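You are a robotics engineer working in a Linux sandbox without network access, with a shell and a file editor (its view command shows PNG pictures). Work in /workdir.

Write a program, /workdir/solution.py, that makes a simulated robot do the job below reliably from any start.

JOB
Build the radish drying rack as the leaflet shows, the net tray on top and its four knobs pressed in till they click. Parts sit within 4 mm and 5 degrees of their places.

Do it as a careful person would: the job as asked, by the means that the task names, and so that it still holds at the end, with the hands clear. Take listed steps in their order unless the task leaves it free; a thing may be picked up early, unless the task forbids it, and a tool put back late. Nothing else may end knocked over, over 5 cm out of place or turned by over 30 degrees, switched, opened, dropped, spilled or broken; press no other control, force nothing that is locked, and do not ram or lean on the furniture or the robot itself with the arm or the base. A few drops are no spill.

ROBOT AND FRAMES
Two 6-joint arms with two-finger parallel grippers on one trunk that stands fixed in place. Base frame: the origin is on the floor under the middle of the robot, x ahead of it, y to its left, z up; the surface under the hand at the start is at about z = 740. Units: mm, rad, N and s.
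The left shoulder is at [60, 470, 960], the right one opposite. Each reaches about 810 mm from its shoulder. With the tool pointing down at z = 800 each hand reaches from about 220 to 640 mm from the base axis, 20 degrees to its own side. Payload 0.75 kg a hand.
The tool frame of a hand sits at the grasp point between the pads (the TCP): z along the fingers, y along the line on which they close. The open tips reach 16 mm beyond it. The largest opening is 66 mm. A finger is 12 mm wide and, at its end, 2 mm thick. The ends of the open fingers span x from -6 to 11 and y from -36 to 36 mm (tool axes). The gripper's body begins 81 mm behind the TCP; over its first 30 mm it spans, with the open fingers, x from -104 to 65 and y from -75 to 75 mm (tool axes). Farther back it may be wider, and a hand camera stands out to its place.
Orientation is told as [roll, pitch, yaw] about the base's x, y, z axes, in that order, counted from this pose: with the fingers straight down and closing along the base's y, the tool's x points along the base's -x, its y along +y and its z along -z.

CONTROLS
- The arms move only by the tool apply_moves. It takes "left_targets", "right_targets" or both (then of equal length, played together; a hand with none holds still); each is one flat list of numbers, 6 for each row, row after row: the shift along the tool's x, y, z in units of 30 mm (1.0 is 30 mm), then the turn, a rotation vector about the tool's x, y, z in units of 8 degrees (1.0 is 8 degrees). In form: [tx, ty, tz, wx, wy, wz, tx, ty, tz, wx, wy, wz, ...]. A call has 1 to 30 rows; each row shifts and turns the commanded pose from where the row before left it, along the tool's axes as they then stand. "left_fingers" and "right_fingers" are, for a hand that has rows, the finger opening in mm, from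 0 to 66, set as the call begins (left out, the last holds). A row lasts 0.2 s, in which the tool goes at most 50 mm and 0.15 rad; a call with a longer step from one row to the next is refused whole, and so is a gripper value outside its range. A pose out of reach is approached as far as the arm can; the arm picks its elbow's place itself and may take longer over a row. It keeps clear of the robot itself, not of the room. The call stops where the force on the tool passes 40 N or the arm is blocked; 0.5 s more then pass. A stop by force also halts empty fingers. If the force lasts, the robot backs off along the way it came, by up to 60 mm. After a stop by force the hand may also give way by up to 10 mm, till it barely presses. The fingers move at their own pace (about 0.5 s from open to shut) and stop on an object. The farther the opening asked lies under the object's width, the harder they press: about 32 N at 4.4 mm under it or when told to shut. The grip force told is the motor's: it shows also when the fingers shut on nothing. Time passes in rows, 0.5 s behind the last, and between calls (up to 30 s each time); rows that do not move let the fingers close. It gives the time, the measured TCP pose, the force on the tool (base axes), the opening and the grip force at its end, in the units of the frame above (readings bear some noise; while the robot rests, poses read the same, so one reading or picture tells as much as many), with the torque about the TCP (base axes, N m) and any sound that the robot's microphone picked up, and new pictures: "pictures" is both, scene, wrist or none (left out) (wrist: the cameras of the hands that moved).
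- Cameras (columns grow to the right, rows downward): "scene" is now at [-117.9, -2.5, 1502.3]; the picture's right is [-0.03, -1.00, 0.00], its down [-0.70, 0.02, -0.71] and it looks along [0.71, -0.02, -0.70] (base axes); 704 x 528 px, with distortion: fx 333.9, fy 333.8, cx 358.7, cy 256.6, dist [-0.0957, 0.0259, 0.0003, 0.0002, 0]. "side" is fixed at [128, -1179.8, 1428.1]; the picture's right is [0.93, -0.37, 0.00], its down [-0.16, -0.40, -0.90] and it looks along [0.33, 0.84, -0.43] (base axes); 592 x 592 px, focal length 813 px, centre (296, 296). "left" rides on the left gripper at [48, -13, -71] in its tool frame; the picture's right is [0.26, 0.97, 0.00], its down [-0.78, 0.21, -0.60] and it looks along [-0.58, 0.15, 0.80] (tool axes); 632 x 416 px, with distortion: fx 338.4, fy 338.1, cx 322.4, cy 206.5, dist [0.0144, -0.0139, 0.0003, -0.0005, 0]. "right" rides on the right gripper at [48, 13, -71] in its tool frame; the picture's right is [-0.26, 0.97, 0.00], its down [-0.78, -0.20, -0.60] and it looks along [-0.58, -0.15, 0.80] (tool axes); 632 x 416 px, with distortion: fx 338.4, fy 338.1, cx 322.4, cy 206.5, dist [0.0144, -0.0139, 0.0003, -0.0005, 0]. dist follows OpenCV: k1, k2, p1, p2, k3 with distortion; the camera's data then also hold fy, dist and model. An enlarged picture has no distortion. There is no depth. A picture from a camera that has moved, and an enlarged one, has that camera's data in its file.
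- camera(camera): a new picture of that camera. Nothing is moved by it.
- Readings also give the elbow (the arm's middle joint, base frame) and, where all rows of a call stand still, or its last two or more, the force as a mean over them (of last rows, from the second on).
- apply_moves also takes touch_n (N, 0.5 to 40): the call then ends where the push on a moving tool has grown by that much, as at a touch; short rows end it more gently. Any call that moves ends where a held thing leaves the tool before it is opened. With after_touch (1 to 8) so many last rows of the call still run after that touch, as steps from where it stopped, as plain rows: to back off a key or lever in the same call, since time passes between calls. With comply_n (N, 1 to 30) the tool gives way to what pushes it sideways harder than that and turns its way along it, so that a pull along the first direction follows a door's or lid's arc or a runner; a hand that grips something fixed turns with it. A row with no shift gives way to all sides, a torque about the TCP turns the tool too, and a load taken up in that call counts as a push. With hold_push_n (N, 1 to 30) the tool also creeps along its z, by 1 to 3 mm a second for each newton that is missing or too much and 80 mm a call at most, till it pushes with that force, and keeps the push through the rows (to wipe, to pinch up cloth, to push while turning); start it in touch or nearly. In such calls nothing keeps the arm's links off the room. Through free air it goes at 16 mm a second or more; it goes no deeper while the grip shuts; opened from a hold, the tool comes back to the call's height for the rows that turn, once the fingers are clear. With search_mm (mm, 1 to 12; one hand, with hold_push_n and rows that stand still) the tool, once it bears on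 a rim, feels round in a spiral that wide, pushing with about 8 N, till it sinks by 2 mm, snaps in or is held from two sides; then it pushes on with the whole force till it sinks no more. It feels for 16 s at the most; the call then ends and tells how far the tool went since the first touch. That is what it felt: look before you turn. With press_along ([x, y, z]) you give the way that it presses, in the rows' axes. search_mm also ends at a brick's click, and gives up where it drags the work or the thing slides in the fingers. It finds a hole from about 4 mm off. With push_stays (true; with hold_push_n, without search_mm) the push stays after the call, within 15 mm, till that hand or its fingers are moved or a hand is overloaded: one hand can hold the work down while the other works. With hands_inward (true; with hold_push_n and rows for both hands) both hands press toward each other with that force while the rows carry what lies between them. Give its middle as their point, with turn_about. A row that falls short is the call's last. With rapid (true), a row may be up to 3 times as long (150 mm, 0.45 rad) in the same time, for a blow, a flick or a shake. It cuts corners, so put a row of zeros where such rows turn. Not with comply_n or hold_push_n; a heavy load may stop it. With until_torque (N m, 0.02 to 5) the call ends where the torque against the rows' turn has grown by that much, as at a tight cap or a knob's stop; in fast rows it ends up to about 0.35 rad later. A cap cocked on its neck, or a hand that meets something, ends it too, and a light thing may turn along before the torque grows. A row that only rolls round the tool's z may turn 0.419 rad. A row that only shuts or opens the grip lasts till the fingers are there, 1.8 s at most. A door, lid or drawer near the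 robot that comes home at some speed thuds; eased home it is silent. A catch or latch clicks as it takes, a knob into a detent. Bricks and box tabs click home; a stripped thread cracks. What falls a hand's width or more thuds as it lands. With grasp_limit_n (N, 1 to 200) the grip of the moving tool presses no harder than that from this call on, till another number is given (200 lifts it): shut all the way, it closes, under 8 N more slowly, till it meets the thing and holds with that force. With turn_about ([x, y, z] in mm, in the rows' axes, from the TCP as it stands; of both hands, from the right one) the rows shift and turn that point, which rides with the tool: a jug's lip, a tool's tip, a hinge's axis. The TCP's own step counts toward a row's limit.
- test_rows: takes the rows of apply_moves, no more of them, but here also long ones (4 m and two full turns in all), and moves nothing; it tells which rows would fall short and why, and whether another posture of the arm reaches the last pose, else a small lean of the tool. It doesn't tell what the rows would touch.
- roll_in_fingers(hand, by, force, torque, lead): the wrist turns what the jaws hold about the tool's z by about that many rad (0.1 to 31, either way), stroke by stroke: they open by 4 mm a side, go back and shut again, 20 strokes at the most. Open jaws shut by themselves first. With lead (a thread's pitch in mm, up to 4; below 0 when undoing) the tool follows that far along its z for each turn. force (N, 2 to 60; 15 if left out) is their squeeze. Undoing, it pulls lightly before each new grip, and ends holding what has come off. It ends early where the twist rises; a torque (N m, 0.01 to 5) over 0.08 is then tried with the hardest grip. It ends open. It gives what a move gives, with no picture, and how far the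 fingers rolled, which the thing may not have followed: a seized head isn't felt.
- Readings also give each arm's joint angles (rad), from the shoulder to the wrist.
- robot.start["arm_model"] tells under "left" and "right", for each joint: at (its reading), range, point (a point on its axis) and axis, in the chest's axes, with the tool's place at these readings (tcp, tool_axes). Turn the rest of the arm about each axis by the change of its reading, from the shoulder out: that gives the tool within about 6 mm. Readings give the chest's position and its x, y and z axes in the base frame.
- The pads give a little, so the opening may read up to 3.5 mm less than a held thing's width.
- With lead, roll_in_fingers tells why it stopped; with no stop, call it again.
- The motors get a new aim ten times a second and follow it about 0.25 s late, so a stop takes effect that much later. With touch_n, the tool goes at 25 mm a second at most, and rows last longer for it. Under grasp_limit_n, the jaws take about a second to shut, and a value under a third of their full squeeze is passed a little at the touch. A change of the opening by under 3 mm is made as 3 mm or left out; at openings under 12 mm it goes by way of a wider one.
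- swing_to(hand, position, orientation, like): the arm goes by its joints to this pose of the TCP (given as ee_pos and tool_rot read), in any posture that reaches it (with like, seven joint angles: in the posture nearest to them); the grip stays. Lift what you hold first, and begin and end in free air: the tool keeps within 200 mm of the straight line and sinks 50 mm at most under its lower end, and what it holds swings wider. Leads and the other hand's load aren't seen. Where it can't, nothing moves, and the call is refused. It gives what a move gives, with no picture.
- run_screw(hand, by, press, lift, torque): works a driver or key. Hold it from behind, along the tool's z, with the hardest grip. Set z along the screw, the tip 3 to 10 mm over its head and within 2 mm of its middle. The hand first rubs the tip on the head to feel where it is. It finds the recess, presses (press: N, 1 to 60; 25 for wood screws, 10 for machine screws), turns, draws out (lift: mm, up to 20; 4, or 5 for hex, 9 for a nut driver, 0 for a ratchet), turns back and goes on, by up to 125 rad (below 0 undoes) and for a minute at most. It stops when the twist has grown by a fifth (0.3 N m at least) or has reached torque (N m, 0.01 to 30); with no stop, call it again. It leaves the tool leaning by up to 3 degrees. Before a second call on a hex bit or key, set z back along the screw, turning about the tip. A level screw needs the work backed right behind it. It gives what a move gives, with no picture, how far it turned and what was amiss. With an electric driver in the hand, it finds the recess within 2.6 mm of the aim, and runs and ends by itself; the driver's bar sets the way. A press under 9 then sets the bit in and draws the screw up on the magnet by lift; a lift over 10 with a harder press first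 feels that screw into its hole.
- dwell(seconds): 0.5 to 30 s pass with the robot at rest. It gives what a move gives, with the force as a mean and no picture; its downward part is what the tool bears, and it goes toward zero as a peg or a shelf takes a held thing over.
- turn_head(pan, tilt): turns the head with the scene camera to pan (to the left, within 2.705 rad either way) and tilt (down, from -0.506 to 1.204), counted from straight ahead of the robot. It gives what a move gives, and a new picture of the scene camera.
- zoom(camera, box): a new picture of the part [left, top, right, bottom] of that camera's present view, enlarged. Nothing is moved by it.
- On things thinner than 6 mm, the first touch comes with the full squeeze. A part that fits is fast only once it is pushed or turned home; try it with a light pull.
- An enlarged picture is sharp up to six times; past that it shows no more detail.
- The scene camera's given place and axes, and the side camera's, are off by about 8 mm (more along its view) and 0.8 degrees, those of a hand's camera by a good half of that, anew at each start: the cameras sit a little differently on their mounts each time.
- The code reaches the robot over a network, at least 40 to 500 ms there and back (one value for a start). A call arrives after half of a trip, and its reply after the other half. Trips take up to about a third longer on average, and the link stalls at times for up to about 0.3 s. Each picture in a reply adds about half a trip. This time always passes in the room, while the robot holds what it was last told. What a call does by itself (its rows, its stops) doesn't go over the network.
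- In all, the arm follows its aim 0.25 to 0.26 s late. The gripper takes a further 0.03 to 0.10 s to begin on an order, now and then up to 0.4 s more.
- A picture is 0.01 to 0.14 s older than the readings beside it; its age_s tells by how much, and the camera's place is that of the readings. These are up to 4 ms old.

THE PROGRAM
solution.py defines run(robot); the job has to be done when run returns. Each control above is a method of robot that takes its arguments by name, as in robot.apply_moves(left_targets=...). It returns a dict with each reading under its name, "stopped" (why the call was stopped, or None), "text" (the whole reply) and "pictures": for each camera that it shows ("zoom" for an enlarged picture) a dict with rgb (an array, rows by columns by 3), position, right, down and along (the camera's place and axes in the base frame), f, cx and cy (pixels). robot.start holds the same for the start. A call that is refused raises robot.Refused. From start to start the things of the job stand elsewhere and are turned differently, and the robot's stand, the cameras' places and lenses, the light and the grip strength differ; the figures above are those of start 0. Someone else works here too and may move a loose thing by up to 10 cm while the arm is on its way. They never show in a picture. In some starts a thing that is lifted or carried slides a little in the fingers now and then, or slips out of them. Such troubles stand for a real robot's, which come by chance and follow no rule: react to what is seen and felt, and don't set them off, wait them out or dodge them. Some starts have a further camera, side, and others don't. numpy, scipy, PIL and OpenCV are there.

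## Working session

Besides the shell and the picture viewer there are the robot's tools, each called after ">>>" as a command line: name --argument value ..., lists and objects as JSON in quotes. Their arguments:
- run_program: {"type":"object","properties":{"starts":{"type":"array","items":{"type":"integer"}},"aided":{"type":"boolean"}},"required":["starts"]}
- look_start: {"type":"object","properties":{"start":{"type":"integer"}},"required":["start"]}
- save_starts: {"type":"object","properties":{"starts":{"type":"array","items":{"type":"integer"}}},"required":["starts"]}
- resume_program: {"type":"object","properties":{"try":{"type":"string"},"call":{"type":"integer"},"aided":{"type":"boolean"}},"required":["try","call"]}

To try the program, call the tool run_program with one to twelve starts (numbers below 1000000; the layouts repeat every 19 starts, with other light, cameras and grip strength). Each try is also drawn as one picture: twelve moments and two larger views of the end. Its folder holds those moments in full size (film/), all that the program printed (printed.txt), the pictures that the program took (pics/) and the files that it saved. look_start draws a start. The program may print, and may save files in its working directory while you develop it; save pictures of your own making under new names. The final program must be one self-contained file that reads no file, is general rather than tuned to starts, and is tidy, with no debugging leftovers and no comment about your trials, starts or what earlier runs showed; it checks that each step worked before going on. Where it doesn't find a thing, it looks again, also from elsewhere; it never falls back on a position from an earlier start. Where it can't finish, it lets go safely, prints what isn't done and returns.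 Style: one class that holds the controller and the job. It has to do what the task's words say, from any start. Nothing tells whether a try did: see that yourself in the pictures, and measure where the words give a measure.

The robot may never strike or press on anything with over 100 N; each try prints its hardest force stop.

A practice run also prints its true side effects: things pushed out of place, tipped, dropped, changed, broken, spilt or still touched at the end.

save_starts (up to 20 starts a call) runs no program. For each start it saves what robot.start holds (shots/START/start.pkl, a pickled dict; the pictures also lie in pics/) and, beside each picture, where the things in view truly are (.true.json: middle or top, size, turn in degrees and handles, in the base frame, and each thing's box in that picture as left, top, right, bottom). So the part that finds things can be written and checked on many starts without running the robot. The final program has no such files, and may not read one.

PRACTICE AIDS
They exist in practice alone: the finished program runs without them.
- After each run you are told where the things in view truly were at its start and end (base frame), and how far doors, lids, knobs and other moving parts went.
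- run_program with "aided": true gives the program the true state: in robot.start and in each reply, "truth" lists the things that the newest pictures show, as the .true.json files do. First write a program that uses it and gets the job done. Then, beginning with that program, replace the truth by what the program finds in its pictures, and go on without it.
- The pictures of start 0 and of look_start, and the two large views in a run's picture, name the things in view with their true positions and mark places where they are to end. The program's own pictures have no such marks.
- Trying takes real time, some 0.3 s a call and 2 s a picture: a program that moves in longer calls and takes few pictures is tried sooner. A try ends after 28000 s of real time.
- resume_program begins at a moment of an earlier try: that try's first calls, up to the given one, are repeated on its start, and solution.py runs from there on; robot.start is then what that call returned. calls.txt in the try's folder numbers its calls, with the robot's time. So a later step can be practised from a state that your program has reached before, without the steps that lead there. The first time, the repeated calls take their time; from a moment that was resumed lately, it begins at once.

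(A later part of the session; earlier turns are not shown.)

View /workdir/my/mont0.png

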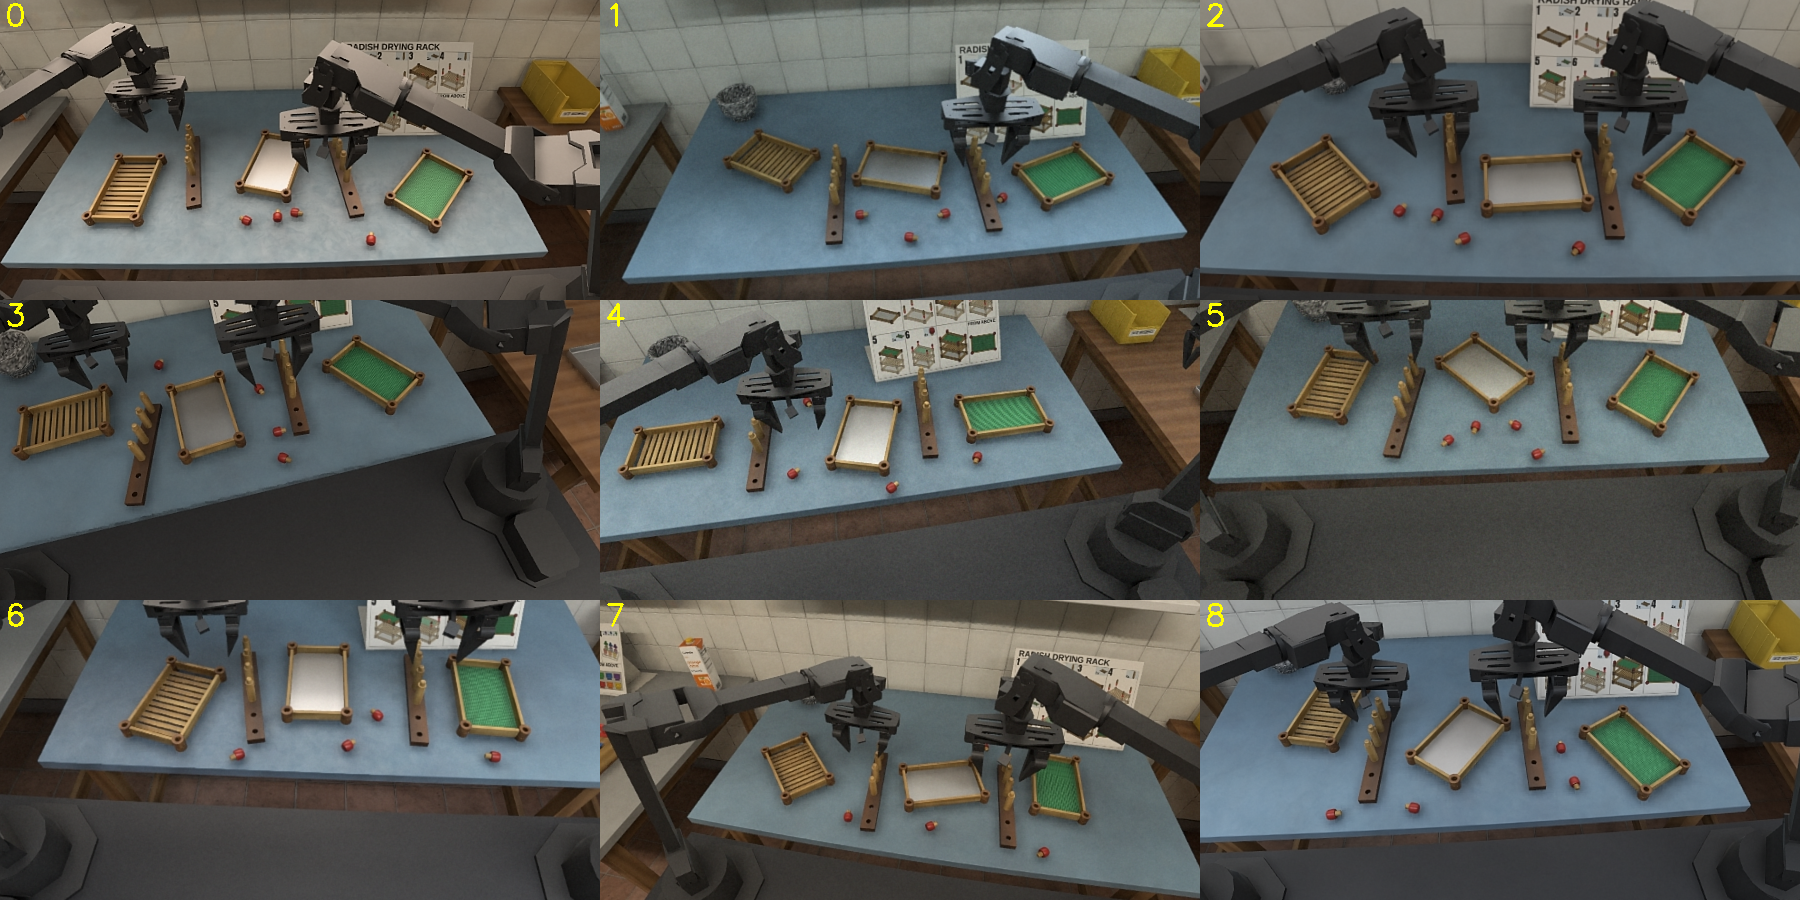

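View /workdir/my/mont1.png

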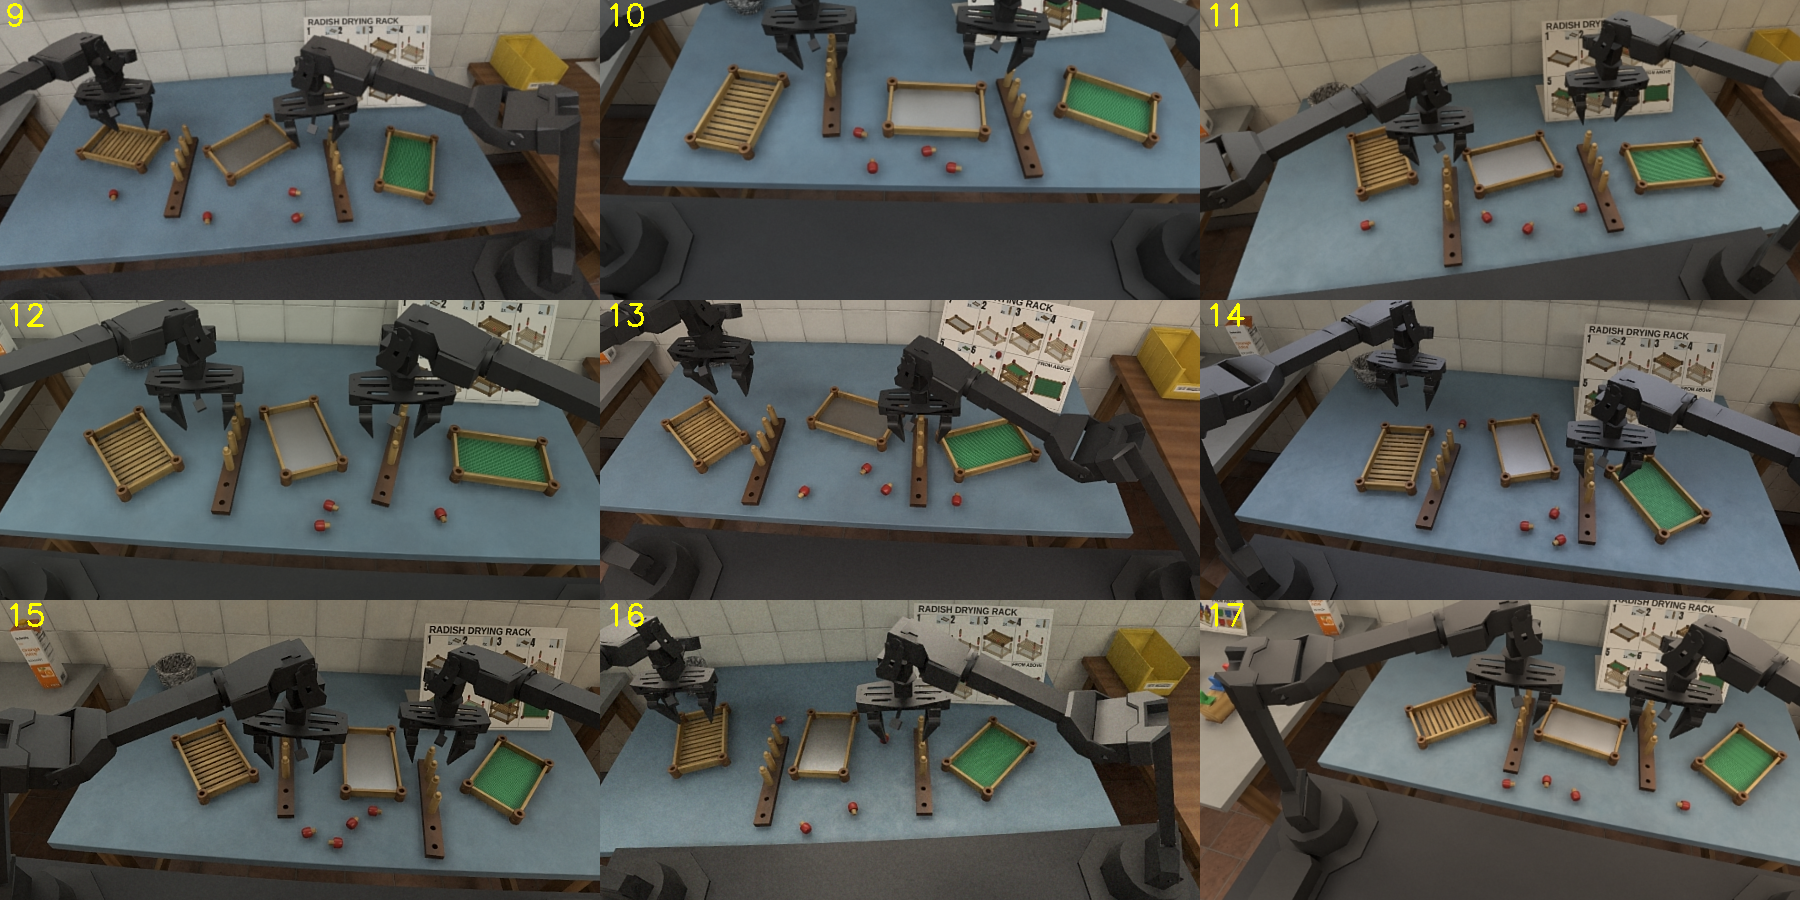

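```bash
cd /workdir; python3 - <<'E'
import json,pickle,glob
for s in range(19):
    th={}
    for f in glob.glob(f'shots/{s}/pics/*.true.json'):
        for t in json.load(open(f))['things']:
            th[(t['name'],tuple(t['centre']))]=t
    L=list(th.values())
    def g(n): return [t for t in L if t['name']==n]
    f=lambda t:'(%d,%d;%d)'%(t['centre'][0],t['centre'][1],t['yaw'])
    P=g('bamboo post'); dy=g('drip tray')[0]['centre'][1]
    l=sorted([t for t in P if t['centre'][1]>dy],key=lambda t:t['centre'][0]); r=sorted([t for t in P if t['centre'][1]<dy],key=lambda t:t['centre'][0])
    print(s,'D',f(g('drip tray')[0]),'S',f(g('slatted tray')[0]),'N',f(g('net tray')[0]),'PL',len(l),f(l[0]),f(l[-1]),'PR',len(r),f(r[0]),f(r[-1]),'K',*[f(t) for t in g('corner knob')], set(t['name'] for t in L)-{'drip tray','slatted tray','net tray','bamboo post','corner knob','peg board'} or '', set((tuple(t['size']),t['tilt']) for t in L)-{((247,163,32),0),((19,19,82),0),((24,24,33),90),((40,284,16),0)} or '')
E
```

```text
0 D (574,85;-15) S (491,512;179) N (468,-360;138) PL 4 (538,327;-77) (679,359;-77) PR 4 (500,-123;-81) (643,-102;-81) K (377,154;60) (396,19;-104) (388,69;-1) (313,-167;-12)  
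1 D (592,-52;73) S (666,328;61) N (525,-505;-72) PL 4 (486,127;-90) (630,127;-90) PR 4 (486,-267;-90) (630,-267;-90) K (365,-60;-105) (461,-310;130) (443,60;-88) (426,-148;107)  
2 D (487,-50;-85) S (485,441;-134) N (515,-419;132) PL 4 (550,143;-81) (692,166;-81) PR 4 (463,-217;-91) (607,-219;-91) K (392,162;158) (316,-134;140) (407,244;-27) (336,101;123)  
3 D (469,99;6) S (549,465;-86) N (492,-373;33) PL 4 (377,260;-101) (518,232;-101) PR 4 (468,-137;-93) (612,-145;-93) K (367,-79;-89) (288,-74;-129) (690,209;-28) (514,-57;-160)  
4 D (512,-11;163) S (552,510;90) N (522,-398;90) PL 4 (498,272;-92) (642,267;-92) PR 4 (528,-178;-95) (672,-190;-95) K (414,180;-51) (383,-283;149) (658,146;-154) (334,-58;-57)  
5 D (561,42;-137) S (538,455;-13) N (470,-414;139) PL 4 (416,250;-98) (559,230;-98) PR 4 (438,-171;-91) (582,-174;-91) K (370,65;165) (290,-85;-62) (334,133;135) (375,-34;54)  
6 D (564,6;1) S (486,343;165) N (536,-404;177) PL 4 (496,159;-79) (638,187;-79) PR 4 (506,-231;-93) (650,-238;-93) K (376,-68;-49) (465,-133;38) (339,174;123) (359,-383;83)  
7 D (499,20;-73) S (492,481;-138) N (548,-322;175) PL 4 (428,212;-85) (571,224;-85) PR 4 (436,-167;-90) (580,-167;-90) K (349,36;-54) (311,-253;125) (342,265;12) (677,-108;-157)  
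8 D (495,68;143) S (621,443;-12) N (436,-367;29) PL 4 (448,281;-91) (592,278;-91) PR 4 (459,-111;-89) (603,-109;-89) K (299,353;-80) (346,-203;-167) (306,175;73) (459,-186;-1)  
9 D (577,93;-57) S (632,495;-110) N (467,-363;-23) PL 4 (476,291;-93) (620,283;-93) PR 4 (419,-148;-90) (563,-148;-90) K (343,202;-173) (322,-28;-67) (440,473;-164) (400,-26;-110)  
10 D (459,-74;88) S (449,397;-11) N (482,-506;-113) PL 4 (499,179;-85) (643,191;-85) PR 4 (398,-270;-84) (541,-254;-84) K (341,-54;-74) (300,69;6) (386,101;-109) (298,-107;-98)  
11 D (513,-101;-80) S (587,263;-165) N (438,-535;87) PL 4 (356,71;-90) (500,71;-90) PR 4 (386,-317;-90) (530,-317;-90) K (353,-14;24) (306,-111;-44) (369,276;-77) (341,-248;97)  
12 D (554,58;20) S (489,468;-138) N (510,-428;83) PL 4 (449,216;-91) (593,214;-91) PR 4 (488,-159;-105) (627,-197;-105) K (651,250;-25) (347,-258;-161) (310,-3;-83) (359,-20;-113)  
13 D (587,186;71) S (509,619;51) N (499,-183;110) PL 4 (407,413;-88) (551,417;-88) PR 4 (427,-1;-90) (571,0;-90) K (350,77;-30) (329,-95;-7) (406,137;145) (327,282;155)  
14 D (597,70;-161) S (511,414;4) N (483,-295;32) PL 4 (420,271;-91) (564,269;-91) PR 4 (436,-117;-90) (580,-117;-90) K (341,27;-84) (389,-37;-20) (671,263;-179) (312,-51;130)  
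15 D (558,-129;-179) S (537,290;34) N (525,-495;141) PL 4 (489,88;-85) (632,101;-85) PR 4 (404,-269;-94) (548,-279;-94) K (363,-80;-37) (397,-133;-94) (331,20;-68) (307,-41;90)  
16 D (519,190;175) S (560,572;-165) N (450,-271;133) PL 4 (386,327;-90) (530,327;-90) PR 4 (399,-78;-92) (542,-83;-92) K (257,218;42) (532,22;-24) (625,344;-64) (302,103;-167)  
17 D (535,-41;81) S (505,354;129) N (525,-495;-41) PL 4 (468,132;-89) (612,134;-89) PR 4 (494,-230;-89) (638,-228;-89) K (309,127;-77) (338,31;-176) (317,-47;23) (347,-322;90)  
18 D (468,-32;-165) S (704,329;-167) N (503,-453;-31) PL 4 (436,177;-90) (580,177;-90) PR 4 (485,-222;-88) (629,-217;-88) K (577,125;-27) (379,119;71) (671,104;109) (391,-176;-93)  
```

```bash
cd /workdir; cat > solution.py <<'E'
import numpy as np
def run(robot):
    def z(c,b):
        r=robot.zoom(camera=c,box=b)
        p=r['pictures']['zoom']
        print(c,b,p['rgb'].shape,p['f'],p['cx'],p['cy'],p['position'],p['right'],p['down'],p['along'])
        return r
    r=z('side',[380,190,592,520]); print(r['text'])
    z('side',[430,190,592,360])
    z('side',[380,320,592,520])
    z('side',[180,290,360,420])
    z('side',[130,290,230,390])
    z('side',[310,450,410,550])
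    z('side',[240,300,350,390])
    z('scene',[380,140,540,260])
    z('left',[270,100,370,280])
    z('right',[370,30,540,150])
    z('left',[440,0,632,130])
E
```

```text
(no output)
```

>>> run_program --starts '[0]'

```text
start 0: the program ran to its end; ended at 3 s after 11 calls; force stops 0; side effects: none; picture: runs/002_start0/film.png
truly, at the start (base frame, mm): drip tray middle [574.0, 85.0, 756.0], turned -15.0 degrees; slatted tray middle [491.0, 512.0, 756.0], turned 179.0 degrees; net tray middle [468.0, -360.0, 756.0], turned 138.0 degrees; bamboo post middle [538.0, 327.0, 785.0], turned -77.0 degrees; bamboo post middle [500.0, -123.0, 785.0], turned -81.0 degrees; bamboo post middle [585.0, 338.0, 785.0], turned -77.0 degrees; bamboo post middle [548.0, -116.0, 785.0], turned -81.0 degrees; bamboo post middle [632.0, 348.0, 785.0], turned -77.0 degrees; bamboo post middle [595.0, -109.0, 785.0], turned -81.0 degrees; bamboo post middle [679.0, 359.0, 785.0], turned -77.0 degrees; bamboo post middle [643.0, -102.0, 785.0], turned -81.0 degrees; corner knob middle [377.0, 154.0, 752.0], turned 60.0 degrees; corner knob middle [396.0, 19.0, 752.0], turned -104.0 degrees; corner knob middle [388.0, 69.0, 752.0], turned -1.0 degrees; corner knob middle [313.0, -167.0, 752.0], turned -12.0 degrees; peg board middle [561.0, 332.0, 748.0], turned -77.0 degrees
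truly, at the end (base frame, mm): drip tray middle [574.0, 85.0, 756.0], turned -15.0 degrees; slatted tray middle [491.0, 512.0, 756.0], turned 179.0 degrees; net tray middle [468.0, -360.0, 756.0], turned 138.0 degrees; bamboo post middle [538.0, 327.0, 785.0], turned -77.0 degrees; bamboo post middle [500.0, -123.0, 785.0], turned -81.0 degrees; bamboo post middle [585.0, 338.0, 785.0], turned -77.0 degrees; bamboo post middle [548.0, -116.0, 785.0], turned -81.0 degrees; bamboo post middle [632.0, 348.0, 785.0], turned -77.0 degrees; bamboo post middle [595.0, -109.0, 785.0], turned -81.0 degrees; bamboo post middle [679.0, 359.0, 785.0], turned -77.0 degrees; bamboo post middle [643.0, -102.0, 785.0], turned -81.0 degrees; corner knob middle [377.0, 154.0, 752.0], turned 60.0 degrees; corner knob middle [396.0, 19.0, 752.0], turned -104.0 degrees; corner knob middle [388.0, 69.0, 752.0], turned -1.0 degrees; corner knob middle [313.0, -167.0, 752.0], turned -12.0 degrees; peg board middle [561.0, 332.0, 748.0], turned -77.0 degrees
side [380, 190, 592, 520] (592, 592, 3) 1458.9 61.0 190.2 [  128.  -1179.8  1428.1] [ 0.9289 -0.3703  0.    ] [-0.1609 -0.4038 -0.9006] [ 0.3335  0.8366 -0.4347]
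1.79 times; it has an f, cx and cy of its own
side [430, 190, 592, 360] (592, 592, 3) 2832.0 -438.8 369.1 [  128.  -1179.8  1428.1] [ 0.9289 -0.3703  0.    ] [-0.1609 -0.4038 -0.9006] [ 0.3335  0.8366 -0.4347]
side [380, 320, 592, 520] (592, 592, 3) 2271.0 -234.6 -50.3 [  128.  -1179.8  1428.1] [ 0.9289 -0.3703  0.    ] [-0.1609 -0.4038 -0.9006] [ 0.3335  0.8366 -0.4347]
side [180, 290, 360, 420] (592, 592, 3) 2674.7 381.5 102.0 [  128.  -1179.8  1428.1] [ 0.9289 -0.3703  0.    ] [-0.1609 -0.4038 -0.9006] [ 0.3335  0.8366 -0.4347]
side [130, 290, 230, 390] (592, 592, 3) 4814.5 982.7 35.5 [  128.  -1179.8  1428.1] [ 0.9289 -0.3703  0.    ] [-0.1609 -0.4038 -0.9006] [ 0.3335  0.8366 -0.4347]
side [310, 450, 410, 550] (592, 592, 3) 4814.5 -82.9 -911.7 [  128.  -1179.8  1428.1] [ 0.9289 -0.3703  0.    ] [-0.1609 -0.4038 -0.9006] [ 0.3335  0.8366 -0.4347]
side [240, 300, 350, 390] (592, 592, 3) 4376.8 301.4 32.3 [  128.  -1179.8  1428.1] [ 0.9289 -0.3703  0.    ] [-0.1609 -0.4038 -0.9006] [ 0.3335  0.8366 -0.4347]
scene [380, 140, 540, 260] (525, 704, 3) 1404.8 -89.3 510.1 [-117.9   -2.5 1502.3] [-0.028  -0.9996  0.    ] [-0.7016  0.0197 -0.7123] [ 0.712  -0.02   -0.7019]
left [270, 100, 370, 280] (415, 632, 3) 780.2 321.4 245.4 [ 374.2  284.  1121.1] [-0.2548  0.9669  0.0079] [0.7838 0.2017 0.5875] [ 0.5664  0.1559 -0.8092]
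right [370, 30, 540, 150] (415, 632, 3) 1171.4 -142.2 610.0 [ 236.8  -36.3 1142.7] [ 0.2507  0.9679 -0.0186] [ 0.7822 -0.1912  0.5929] [ 0.5703 -0.1632 -0.805 ]
left [440, 0, 632, 130] (415, 632, 3) 1069.3 -361.2 656.2 [ 374.2  284.  1121.1] [-0.2548  0.9669  0.0078] [0.7837 0.2018 0.5875] [ 0.5665  0.1559 -0.8092]
```

```bash
cd /workdir; ls -R runs/002_start0; cat runs/002_start0/calls.txt; python3 - <<'E'
import cv2,numpy as np,glob
f=sorted(glob.glob('runs/002_start0/pics/*zoom*.png'));print(f)
I=[cv2.imread(x) for x in f]
cv2.imwrite('my/a.png',np.hstack(I[:3]))
cv2.imwrite('my/b.png',np.vstack([np.hstack(I[3:5]),np.hstack(I[5:7])]))
cv2.imwrite('my/c.png',np.hstack(I[8:11]))
E
```

```text
runs/002_start0:
calls.txt
film
film.png
pics
printed.txt
solution.py

runs/002_start0/film:
00_0s.png
01_0s.png
02_0s.png
03_0s.png
04_0s.png
05_0s.png
06_3s.png
07_3s.png
08_3s.png
09_3s.png
10_3s.png
11_3s.png

runs/002_start0/pics:
000_left.json
000_left.png
000_right.json
000_right.png
000_scene.json
000_scene.png
000_side.json
000_side.png
001_zoom.json
001_zoom.png
002_zoom.json
002_zoom.png
003_zoom.json
003_zoom.png
004_zoom.json
004_zoom.png
005_zoom.json
005_zoom.png
006_zoom.json
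006_zoom.png
007_zoom.json
007_zoom.png
008_zoom.json
008_zoom.png
009_zoom.json
009_zoom.png
010_zoom.json
010_zoom.png
011_zoom.json
011_zoom.png
1 0.1 s zoom
2 0.4 s zoom
3 0.6 s zoom
4 0.8 s zoom
5 1.1 s zoom
6 1.3 s zoom
7 1.5 s zoom
8 1.7 s zoom
9 1.9 s zoom
10 2.2 s zoom
11 2.4 s zoom
['runs/002_start0/pics/001_zoom.png', 'runs/002_start0/pics/002_zoom.png', 'runs/002_start0/pics/003_zoom.png', 'runs/002_start0/pics/004_zoom.png', 'runs/002_start0/pics/005_zoom.png', 'runs/002_start0/pics/006_zoom.png', 'runs/002_start0/pics/007_zoom.png', 'runs/002_start0/pics/008_zoom.png', 'runs/002_start0/pics/009_zoom.png', 'runs/002_start0/pics/010_zoom.png', 'runs/002_start0/pics/011_zoom.png']
```

View /workdir/my/a.png

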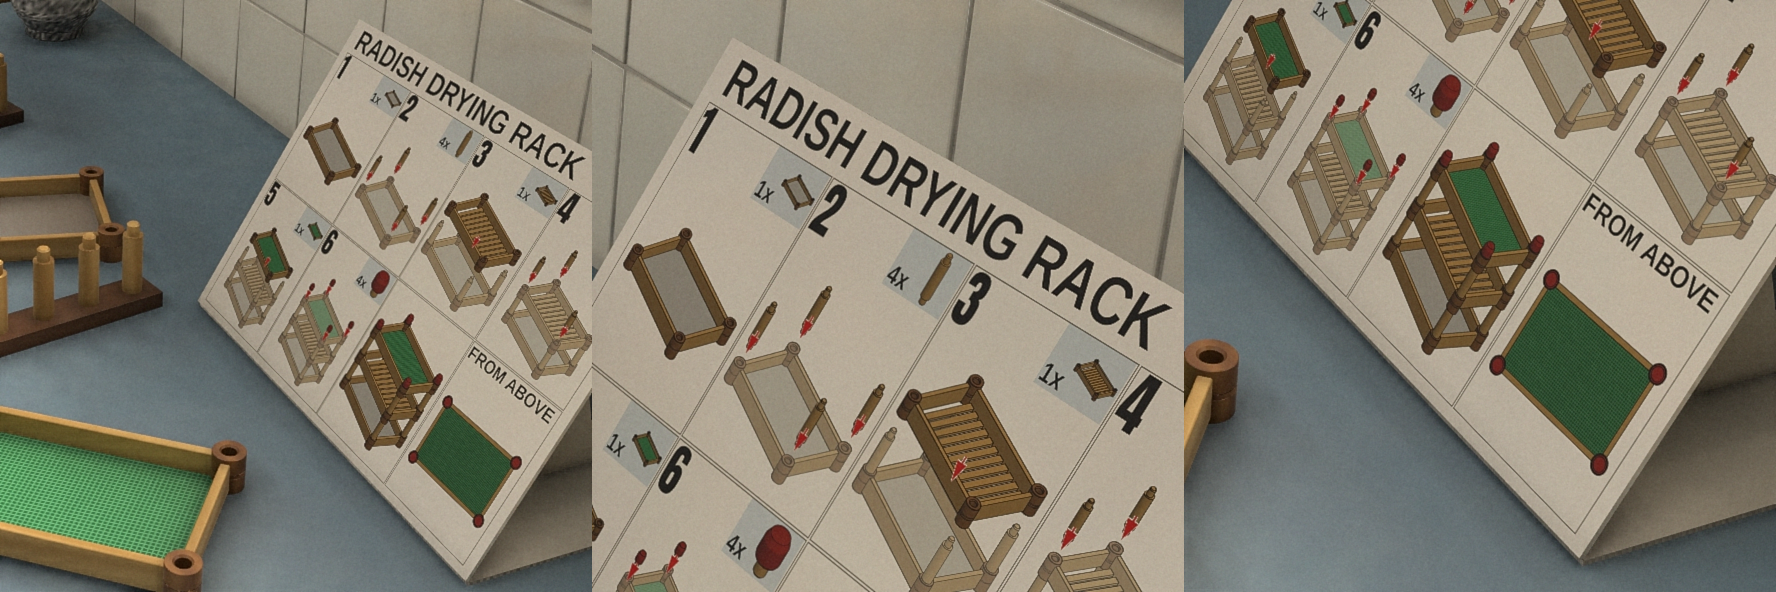

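View /workdir/my/b.png

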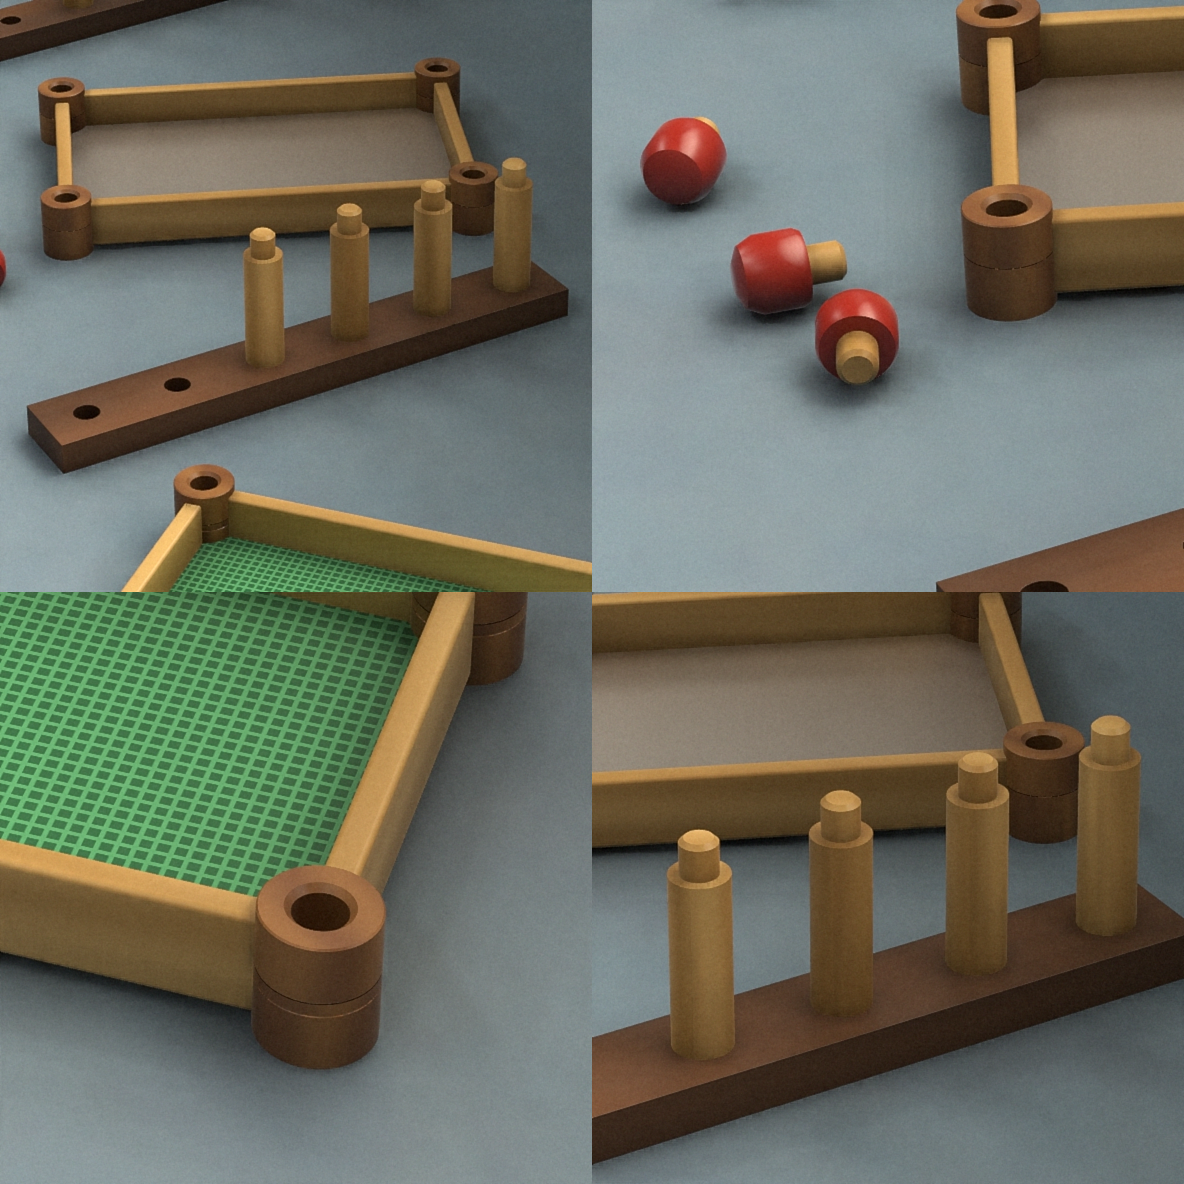

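View /workdir/my/c.png

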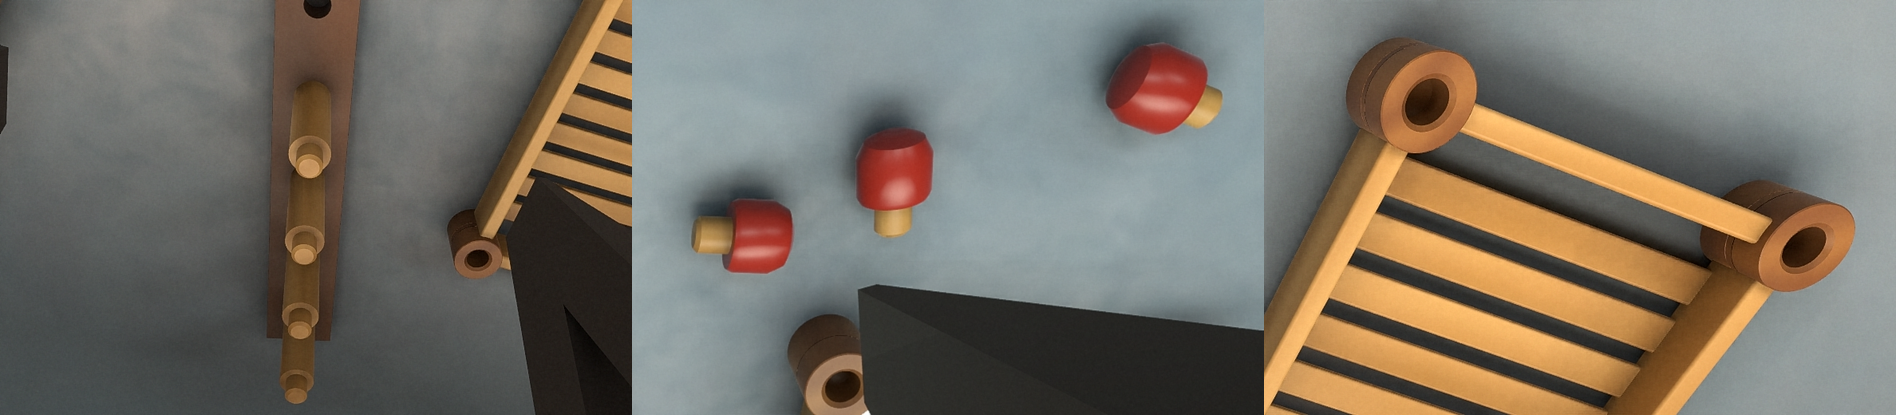

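```bash
cd /workdir; mkdir -p dev; cat > dev/base.py <<'E'
import numpy as np, pickle, time
from scipy.spatial.transform import Rotation as Rot
R0=np.diag([-1.,1,-1])
def pose(p,R):
    T=np.eye(4);T[:3,:3]=R;T[:3,3]=p;return T
def rpy(r,p,y): return Rot.from_euler('xyz',np.radians([r,p,y])).as_matrix()@R0
def read(r,h): return pose(r[h+'_ee_pos'],Rot.from_euler('xyz',r[h+'_tool_rot']).as_matrix()@R0)
def rows(A,B,step=30,ang=0.12,n=None):
    d=B[:3,3]-A[:3,3]; w=Rot.from_matrix(A[:3,:3].T@B[:3,:3]).as_rotvec()
    n=n or max(1,int(np.ceil(max(np.linalg.norm(d)/step,np.linalg.norm(w)/ang))))
    out=[];R=A[:3,:3];dR=Rot.from_rotvec(w/n).as_matrix()
    for i in range(n):
        out+=list(R.T@d/n/30)+list(np.degrees(w/n)/8);R=R@dR
    return [float(x) for x in out]
def diff(A,B):
    return np.round(B[:3,3]-A[:3,3],1),np.round(np.degrees(Rot.from_matrix(B[:3,:3]@A[:3,:3].T).as_rotvec()),2)
class Log:
    def __init__(s,robot): s.robot=robot;s.log=[('start',{},robot.start)];s.start=robot.start;s.Refused=robot.Refused;s.last=robot.start
    def __getattr__(s,n):
        def f(**k):
            r=getattr(s.robot,n)(**k);s.log.append((n,k,r))
            if 'left_ee_pos' in r: s.last=r
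            return r
        return f
    def save(s): pickle.dump(s.log,open('log.pkl','wb'))
E
cat dev/base.py > solution.py; cat >> solution.py <<'E'
def run(robot):
    import os,sys; print(os.getcwd(),os.listdir('.'),sys.version,os.cpu_count())
    rb=Log(robot)
    try: go(rb)
    finally: rb.save()
def go(rb):
    h='left'
    cmd=read(rb.start,h)
    def mv(B,pic=None,**k):
        nonlocal cmd
        kw={h+'_targets':rows(cmd,B),**k}
        if pic: kw['pictures']=pic
        r=rb.apply_moves(**kw);cmd=B
        print(round(r['t'],1),'cmd',B[:3,3].round(1),'err',*diff(B,read(r,h)),'F',r[h+'_ft_force'],r[h+'_torque'],r['stopped'])
        return r
    r=mv(cmd); print(r['text'])
    B=pose([420,480,900],rpy(0,0,0)); r=mv(B)
    for i in range(3): mv(B)
    r=rb.dwell(seconds=2); print(diff(B,read(r,h)))
    for ax in range(3):
        print('axis',ax)
        for s in [1]*8+[-1]*12+[1]*4:
            B=B.copy();B[ax,3]+=s;mv(B)
    for p,o in [([420,480,900],(0,0,0)),([380,500,860],(0,0,0)),([480,500,950],(0,15,0)),([480,420,900],(0,0,60)),([480,600,900],(0,0,-60)),([560,520,900],(0,0,150)),([480,480,900],(0,0,60)),([440,500,900],(0,-30,0)),([440,500,900],(25,0,0)),([440,500,900],(-25,0,0)),([440,500,1000],(0,20,0)),([480,150,930],(0,0,-35)),([520,100,930],(0,-30,-35))]:
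        B=pose(p,rpy(*o)); mv(B); r=mv(B,'wrist')
    print(rb.test_rows(left_targets=rows(cmd,pose([700,0,850],rpy(0,0,-35))))['text'])
    for w in (50,30,19,8,0):
        r=mv(B,'wrist',left_fingers=w); print(r['left_gripper_width'],r['left_gripper_force'])
    rb.camera(camera='scene')
E
```

```text
(no output)
```

>>> run_program --starts '[0]'

```text
start 0: the program ran to its end; ended at 112 s after 111 calls; force stops 0; side effects: none; picture: runs/003_start0/film.png
truly, at the start (base frame, mm): drip tray middle [574.0, 85.0, 756.0], turned -15.0 degrees; slatted tray middle [491.0, 512.0, 756.0], turned 179.0 degrees; net tray middle [468.0, -360.0, 756.0], turned 138.0 degrees; bamboo post middle [538.0, 327.0, 785.0], turned -77.0 degrees; bamboo post middle [500.0, -123.0, 785.0], turned -81.0 degrees; bamboo post middle [585.0, 338.0, 785.0], turned -77.0 degrees; bamboo post middle [548.0, -116.0, 785.0], turned -81.0 degrees; bamboo post middle [632.0, 348.0, 785.0], turned -77.0 degrees; bamboo post middle [595.0, -109.0, 785.0], turned -81.0 degrees; bamboo post middle [679.0, 359.0, 785.0], turned -77.0 degrees; bamboo post middle [643.0, -102.0, 785.0], turned -81.0 degrees; corner knob middle [377.0, 154.0, 752.0], turned 60.0 degrees; corner knob middle [396.0, 19.0, 752.0], turned -104.0 degrees; corner knob middle [388.0, 69.0, 752.0], turned -1.0 degrees; corner knob middle [313.0, -167.0, 752.0], turned -12.0 degrees; peg board middle [561.0, 332.0, 748.0], turned -77.0 degrees
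truly, at the end (base frame, mm): drip tray middle [574.0, 85.0, 756.0], turned -15.0 degrees; slatted tray middle [491.0, 512.0, 756.0], turned 179.0 degrees; net tray middle [468.0, -360.0, 756.0], turned 138.0 degrees; bamboo post middle [538.0, 327.0, 785.0], turned -77.0 degrees; bamboo post middle [500.0, -123.0, 785.0], turned -81.0 degrees; bamboo post middle [585.0, 338.0, 785.0], turned -77.0 degrees; bamboo post middle [548.0, -116.0, 785.0], turned -81.0 degrees; bamboo post middle [632.0, 348.0, 785.0], turned -77.0 degrees; bamboo post middle [595.0, -109.0, 785.0], turned -81.0 degrees; bamboo post middle [679.0, 359.0, 785.0], turned -77.0 degrees; bamboo post middle [643.0, -102.0, 785.0], turned -81.0 degrees; corner knob middle [377.0, 154.0, 752.0], turned 60.0 degrees; corner knob middle [396.0, 19.0, 752.0], turned -104.0 degrees; corner knob middle [388.0, 69.0, 752.0], turned -1.0 degrees; corner knob middle [313.0, -167.0, 752.0], turned -12.0 degrees; peg board middle [561.0, 332.0, 748.0], turned -77.0 degrees
-0.05, 0.02] None
90.7 cmd [560. 520. 900.] err [-24.   18.2  -1. ] [-0.28  0.1  42.98] F [-3.7, -0.2, -0.9] [-0.01, -0.05, 0.0] None
91.7 cmd [480. 480. 900.] err [56.3 56.8 -0.7] [3.000e-02 2.000e-01 1.327e+02] F [-2.4, -0.4, -0.4] [-0.03, -0.02, 0.01] None
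92.5 cmd [480. 480. 900.] err [56.4 56.8 -0.7] [3.0000e-02 2.0000e-01 1.3258e+02] F [-1.7, -0.1, -0.1] [-0.03, 0.01, -0.02] None
93.5 cmd [440. 500. 900.] err [96.  34.  -0.6] [  42.82    5.57 -163.21] F [-3.0, 0.3, 0.5] [0.0, -0.1, 0.02] None
94.3 cmd [440. 500. 900.] err [95.9 34.1 -0.5] [  42.74    5.56 -163.23] F [-4.5, -0.5, 0.5] [-0.03, -0.05, 0.0] None
95.3 cmd [440. 500. 900.] err [98.6 34.2 -1.9] [  -3.35   37.32 -164.22] F [2.1, 0.2, 1.0] [0.02, 0.09, 0.02] None
96.1 cmd [440. 500. 900.] err [98.6 34.2 -2. ] [  -3.52   37.31 -164.24] F [1.2, 0.9, 0.0] [0.04, 0.1, 0.01] None
98.6 cmd [440. 500. 900.] err [96.4 33.1 -1.3] [  -3.62   36.31 -164.36] F [-3.5, 0.4, 0.9] [-0.07, -0.04, -0.02] None
99.5 cmd [440. 500. 900.] err [96.5 33.6 -0.8] [  -3.48   37.05 -164.06] F [-4.3, 0.7, 0.1] [-0.1, -0.07, -0.05] None
101.2 cmd [ 440.  500. 1000.] err [105.7  -8.7 -19.4] [  -4.46   38.26 -163.74] F [4.4, -1.1, 0.6] [0.04, 0.01, 0.04] None
102.1 cmd [ 440.  500. 1000.] err [105.6  -9.  -19.8] [  -4.46   38.11 -163.81] F [4.2, -1.6, 0.1] [0.08, 0.05, 0.04] None
103.6 cmd [480. 150. 930.] err [ 37.7 428.2  72.1] [  22.95   29.6  -141.58] F [2.1, -0.2, -1.2] [0.06, -0.1, -0.04] None
104.5 cmd [480. 150. 930.] err [ 37.6 428.1  72.2] [  22.95   29.6  -141.58] F [3.5, 0.5, -1.5] [0.01, -0.08, -0.05] None
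105.6 cmd [520. 100. 930.] err [-18.5 479.2  78.9] [  54.76   20.16 -141.63] F [-3.6, -0.3, -1.7] [0.04, -0.1, -0.03] None
106.5 cmd [520. 100. 930.] err [-18.6 479.2  79. ] [  54.71   20.2  -141.53] F [-3.8, 0.2, -1.5] [0.06, -0.08, -0.05] None
every row is in reach
107.8 cmd [520. 100. 930.] err [-18.5 479.   78.9] [  54.67   20.06 -141.53] F [-1.2, -1.5, 0.2] [0.04, 0.04, 0.02] None
50.0 0.1
108.9 cmd [520. 100. 930.] err [-18.4 479.4  79.1] [  54.69   20.32 -141.42] F [-1.0, 0.3, 0.7] [-0.06, 0.06, 0.05] None
30.1 0.0
110.0 cmd [520. 100. 930.] err [-18.4 479.2  78.9] [  54.66   20.25 -141.42] F [-0.3, -0.3, -0.1] [0.06, 0.05, 0.03] None
18.9 0.0
111.2 cmd [520. 100. 930.] err [-18.3 479.1  78.8] [  54.62   20.1  -141.43] F [-1.3, -0.6, 0.0] [0.07, 0.08, -0.01] None
8.0 0.0
112.1 cmd [520. 100. 930.] err [-19.  479.3  78.1] [  54.27   20.39 -141.48] F [-2.7, 1.1, -1.4] [-0.05, -0.06, -0.02] None
0.0 24.7
```

```bash
cd /workdir; ls runs/003_start0; head -c 9000 runs/003_start0/printed.txt | cut -c1-150 | sed -n '1,45p'; grep cmd runs/003_start0/printed.txt | sed -n '46,86p' | cut -c1-70
```

```text
calls.txt
film
film.png
log.pkl
pics
printed.txt
solution.py
/workdir/runs/003_start0 ['.link', 'solution.py', 'printed.txt', 'pics'] 3.13.15 (main, Aug  5 2026, 12:25:43) [GCC 15.3.0] 2
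0.8 cmd [ 422.7  296.9 1050.7] err [0. 0. 0.] [0. 0. 0.] F [-0.8, 0.2, 0.0] [-0.03, 0.01, 0.01] None
t: 0.8
left_ee_pos: [422.7, 296.9, 1050.7]
left_tool_rot: [0.005, 0.012, -0.002]
left_ft_force: [-0.8, 0.2, 0.0]
left_mean force: [-0.4, -0.09, -0.56]
left_torque: [-0.03, 0.01, 0.01]
left_gripper_width: 66.1
left_gripper_force: 0.1
left_joint angles: [0.445, 0.152, 0.0, 1.408, 0.002, 1.595, 0.443]
left_elbow: [153.9, 424.9, 1247.0]
right_ee_pos: [284.2, -50.1, 1072.0]
right_tool_rot: [-0.016, 0.009, 0.005]
right_ft_force: [-0.8, -1.8, -2.2]
right_mean force: [-1.3, -2.26, -1.19]
right_torque: [0.06, -0.06, 0.01]
right_gripper_width: 66.1
right_gripper_force: 0.0
right_joint angles: [1.08, 0.466, 0.0, 0.867, 0.0, 1.827, 1.075]
right_elbow: [149.0, -304.0, 1201.0]
left joints allow a turn about the tool's z of: [3.491, -2.618]
chest position: [-0.2, -0.0, 960.0]
chest axes: [[1.0, 0.0, 0.0], [0.0, 1.0, 0.0], [0.0, 0.0, 1.0]]
head pan, tilt: [-0.028, 0.778]
3.1 cmd [420. 480. 900.] err [-0.2 -0.9  2.9] [-0.17 -0.4  -0.12] F [-0.2, -0.5, 1.5] [0.04, 0.11, 0.01] None
4.0 cmd [420. 480. 900.] err [-0.4 -1.1  2.2] [-0.17 -0.4  -0.12] F [1.1, -0.6, 1.0] [0.02, 0.1, 0.0] None
4.8 cmd [420. 480. 900.] err [-0.5 -1.1  2. ] [-0.17 -0.4  -0.12] F [0.7, -0.3, 1.1] [0.04, 0.09, 0.01] None
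5.7 cmd [420. 480. 900.] err [-0.7 -1.1  1.9] [-0.17 -0.4  -0.12] F [-0.5, -0.7, 1.5] [0.03, 0.08, 0.0] None
(array([-0.9, -1.2,  1.4]), array([-0.29, -0.29, -0.12]))
axis 0
9.2 cmd [421. 480. 900.] err [-2.2 -1.   0.7] [-0.29 -0.23 -0.12] F [-1.1, 0.4, 0.1] [0.01, 0.05, -0.03] None
10.1 cmd [422. 480. 900.] err [-3.1 -1.1 -0.3] [-0.29  0.   -0.11] F [-2.5, 1.6, -0.1] [0.03, -0.1, -0.03] None
10.9 cmd [423. 480. 900.] err [-3.  -0.9 -0.6] [-0.29  0.   -0.11] F [-1.9, -0.8, -0.5] [0.01, -0.11, -0.01] None
11.8 cmd [424. 480. 900.] err [-3.2 -0.8 -0.8] [-0.29  0.   -0.11] F [-3.6, -0.1, -0.8] [0.02, -0.11, -0.03] None
12.7 cmd [425. 480. 900.] err [-2.8 -0.8  0.3] [-0.29  0.   -0.11] F [-2.4, -0.1, 0.3] [0.03, -0.11, -0.02] None
13.6 cmd [426. 480. 900.] err [-2.8 -0.7 -0.8] [-0.29  0.11 -0.11] F [-3.2, 0.8, 0.8] [0.02, -0.04, 0.0] None
14.4 cmd [427. 480. 900.] err [-2.8 -0.9 -0.6] [-0.29  0.   -0.11] F [-2.6, 1.0, 0.3] [0.03, -0.02, 0.0] None
15.3 cmd [428. 480. 900.] err [-2.5 -0.9 -0.4] [-0.29  0.   -0.11] F [-2.4, 0.0, -0.5] [0.0, -0.09, -0.02] None
16.2 cmd [427. 480. 900.] err [-1.4 -1.  -0.3] [-0.29 -0.11 -0.11] F [-1.1, 0.0, 0.3] [0.01, -0.05, -0.02] None
17.0 cmd [426. 480. 900.] err [-0.3 -2.  -0.5] [-0.29 -0.11 -0.17] F [0.0, -0.5, -0.3] [0.01, -0.04, -0.03] None
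17.9 cmd [425. 480. 900.] err [ 0.7 -2.  -0.5] [-0.29 -0.11 -0.17] F [1.2, 0.4, 0.9] [0.04, -0.04, -0.04] None
18.7 cmd [424. 480. 900.] err [ 1.6 -2.  -0.6] [-0.29  0.   -0.17] F [1.1, -0.6, 0.2] [0.02, -0.01, 0.03] None
19.6 cmd [423. 480. 900.] err [ 1.7 -1.9 -1.1] [-0.29  0.12 -0.17] F [2.4, -0.4, 0.6] [0.03, -0.07, -0.03] None
20.5 cmd [422. 480. 900.] err [ 0.9 -2.4 -2.2] [-0.29  0.29 -0.23] F [3.4, 0.6, -0.7] [-0.02, 0.04, 0.01] None
43.7 cmd [420. 479. 900.] err [-1.   0.  -1.8] [-0.4   0.4  -0.23] F [
44.5 cmd [420. 478. 900.] err [-0.9 -0.4 -1.7] [-0.4   0.4  -0.23] F [
45.4 cmd [420. 477. 900.] err [-0.7 -0.6 -1.9] [-0.4   0.29 -0.23] F [
46.3 cmd [420. 476. 900.] err [-0.7 -1.1 -1.6] [-0.4   0.29 -0.23] F [
47.1 cmd [420. 477. 900.] err [-0.7 -2.2 -1.6] [-0.4   0.29 -0.23] F [
48.0 cmd [420. 478. 900.] err [-0.7 -3.2 -1.5] [-0.4   0.29 -0.23] F [
48.9 cmd [420. 479. 900.] err [-0.7 -3.2 -1.5] [-0.4   0.29 -0.23] F [
49.7 cmd [420. 480. 900.] err [-0.8 -2.7 -1.8] [-0.4   0.29 -0.11] F [
50.6 cmd [420. 480. 901.] err [-0.8 -2.7 -2.8] [-0.4   0.29 -0.11] F [
51.5 cmd [420. 480. 902.] err [-1.2 -2.7 -3.3] [-0.4   0.52 -0.11] F [
52.3 cmd [420. 480. 903.] err [-1.6 -2.7 -4.1] [-0.4   0.69 -0.11] F [
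53.2 cmd [420. 480. 904.] err [-2.2 -2.7 -5.1] [-0.4   0.8  -0.11] F [
54.1 cmd [420. 480. 905.] err [-2.5 -2.6 -5.9] [-0.4   0.8  -0.11] F [
54.9 cmd [420. 480. 906.] err [-3.1 -2.7 -6.6] [-0.4   0.97 -0.11] F [
55.8 cmd [420. 480. 907.] err [-3.2 -2.4 -7.4] [-0.4   0.97 -0.11] F [
56.9 cmd [420. 480. 908.] err [-2.6 -2.  -7.1] [-0.4   0.92 -0.11] F [
57.7 cmd [420. 480. 907.] err [-2.5 -1.8 -5.9] [-0.4   0.8  -0.11] F [
58.6 cmd [420. 480. 906.] err [-2.5 -1.8 -4.7] [-0.4   0.8  -0.11] F [
59.4 cmd [420. 480. 905.] err [-2.5 -1.9 -3.6] [-0.4   0.8  -0.11] F [
60.3 cmd [420. 480. 904.] err [-1.8 -1.9 -2.6] [-0.4   0.57 -0.11] F [
61.1 cmd [420. 480. 903.] err [-1.3 -1.8 -1.6] [-0.4   0.4  -0.11] F [
62.0 cmd [420. 480. 902.] err [-0.1 -1.7 -0.5] [-0.4   0.11 -0.11] F [
62.8 cmd [420. 480. 901.] err [-0.1 -1.7  0.5] [-0.4   0.   -0.11] F [
63.7 cmd [420. 480. 900.] err [ 0.4 -1.7  1.4] [-0.4  -0.11 -0.11] F [
64.5 cmd [420. 480. 899.] err [ 0.9 -1.7  2.3] [-0.4  -0.29 -0.12] F [
65.4 cmd [420. 480. 898.] err [ 1.4 -1.7  3.1] [-0.4  -0.4  -0.12] F [
66.2 cmd [420. 480. 897.] err [ 1.  -1.7  3.1] [-0.4  -0.52 -0.12] F [
67.1 cmd [420. 480. 896.] err [ 1.3 -1.7  3.5] [-0.4  -0.52 -0.12] F [
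68.0 cmd [420. 480. 897.] err [ 1.2 -1.7  2.3] [-0.4  -0.52 -0.12] F [
68.8 cmd [420. 480. 898.] err [ 1.1 -1.7  1.2] [-0.4  -0.52 -0.12] F [
69.7 cmd [420. 480. 899.] err [ 0.4 -1.7  0. ] [-0.4  -0.29 -0.12] F [
70.6 cmd [420. 480. 900.] err [-0.1 -1.7 -1.1] [-0.4  -0.11 -0.11] F [
71.5 cmd [420. 480. 900.] err [-0.1 -1.7 -0.8] [-0.4  -0.11 -0.11] F [
72.3 cmd [420. 480. 900.] err [-0.1 -1.7 -0.8] [-0.4  -0.11 -0.11] F [
73.5 cmd [380. 500. 860.] err [ 1.  -1.9 -1.1] [-0.4   0.57 -0.11] F [
74.3 cmd [380. 500. 860.] err [ 0.5 -2.  -1.9] [-0.51  0.46 -0.23] F [
76.2 cmd [480. 500. 950.] err [-1.2 -0.5 -1. ] [-0.89 -0.16  0.24] F [
77.1 cmd [480. 500. 950.] err [-1.3 -0.2 -0.8] [-0.66  0.01  0.18] F [
79.7 cmd [480. 420. 900.] err [-0.1 -1.4 -5.8] [-0.45  1.05 -0.13] F [
80.5 cmd [480. 420. 900.] err [-0.2 -1.3 -5.8] [-0.35  1.   -0.13] F [
84.9 cmd [480. 600. 900.] err [-1.1 -3.2 -1.2] [-0.74 -0.1   0.24] F [
```

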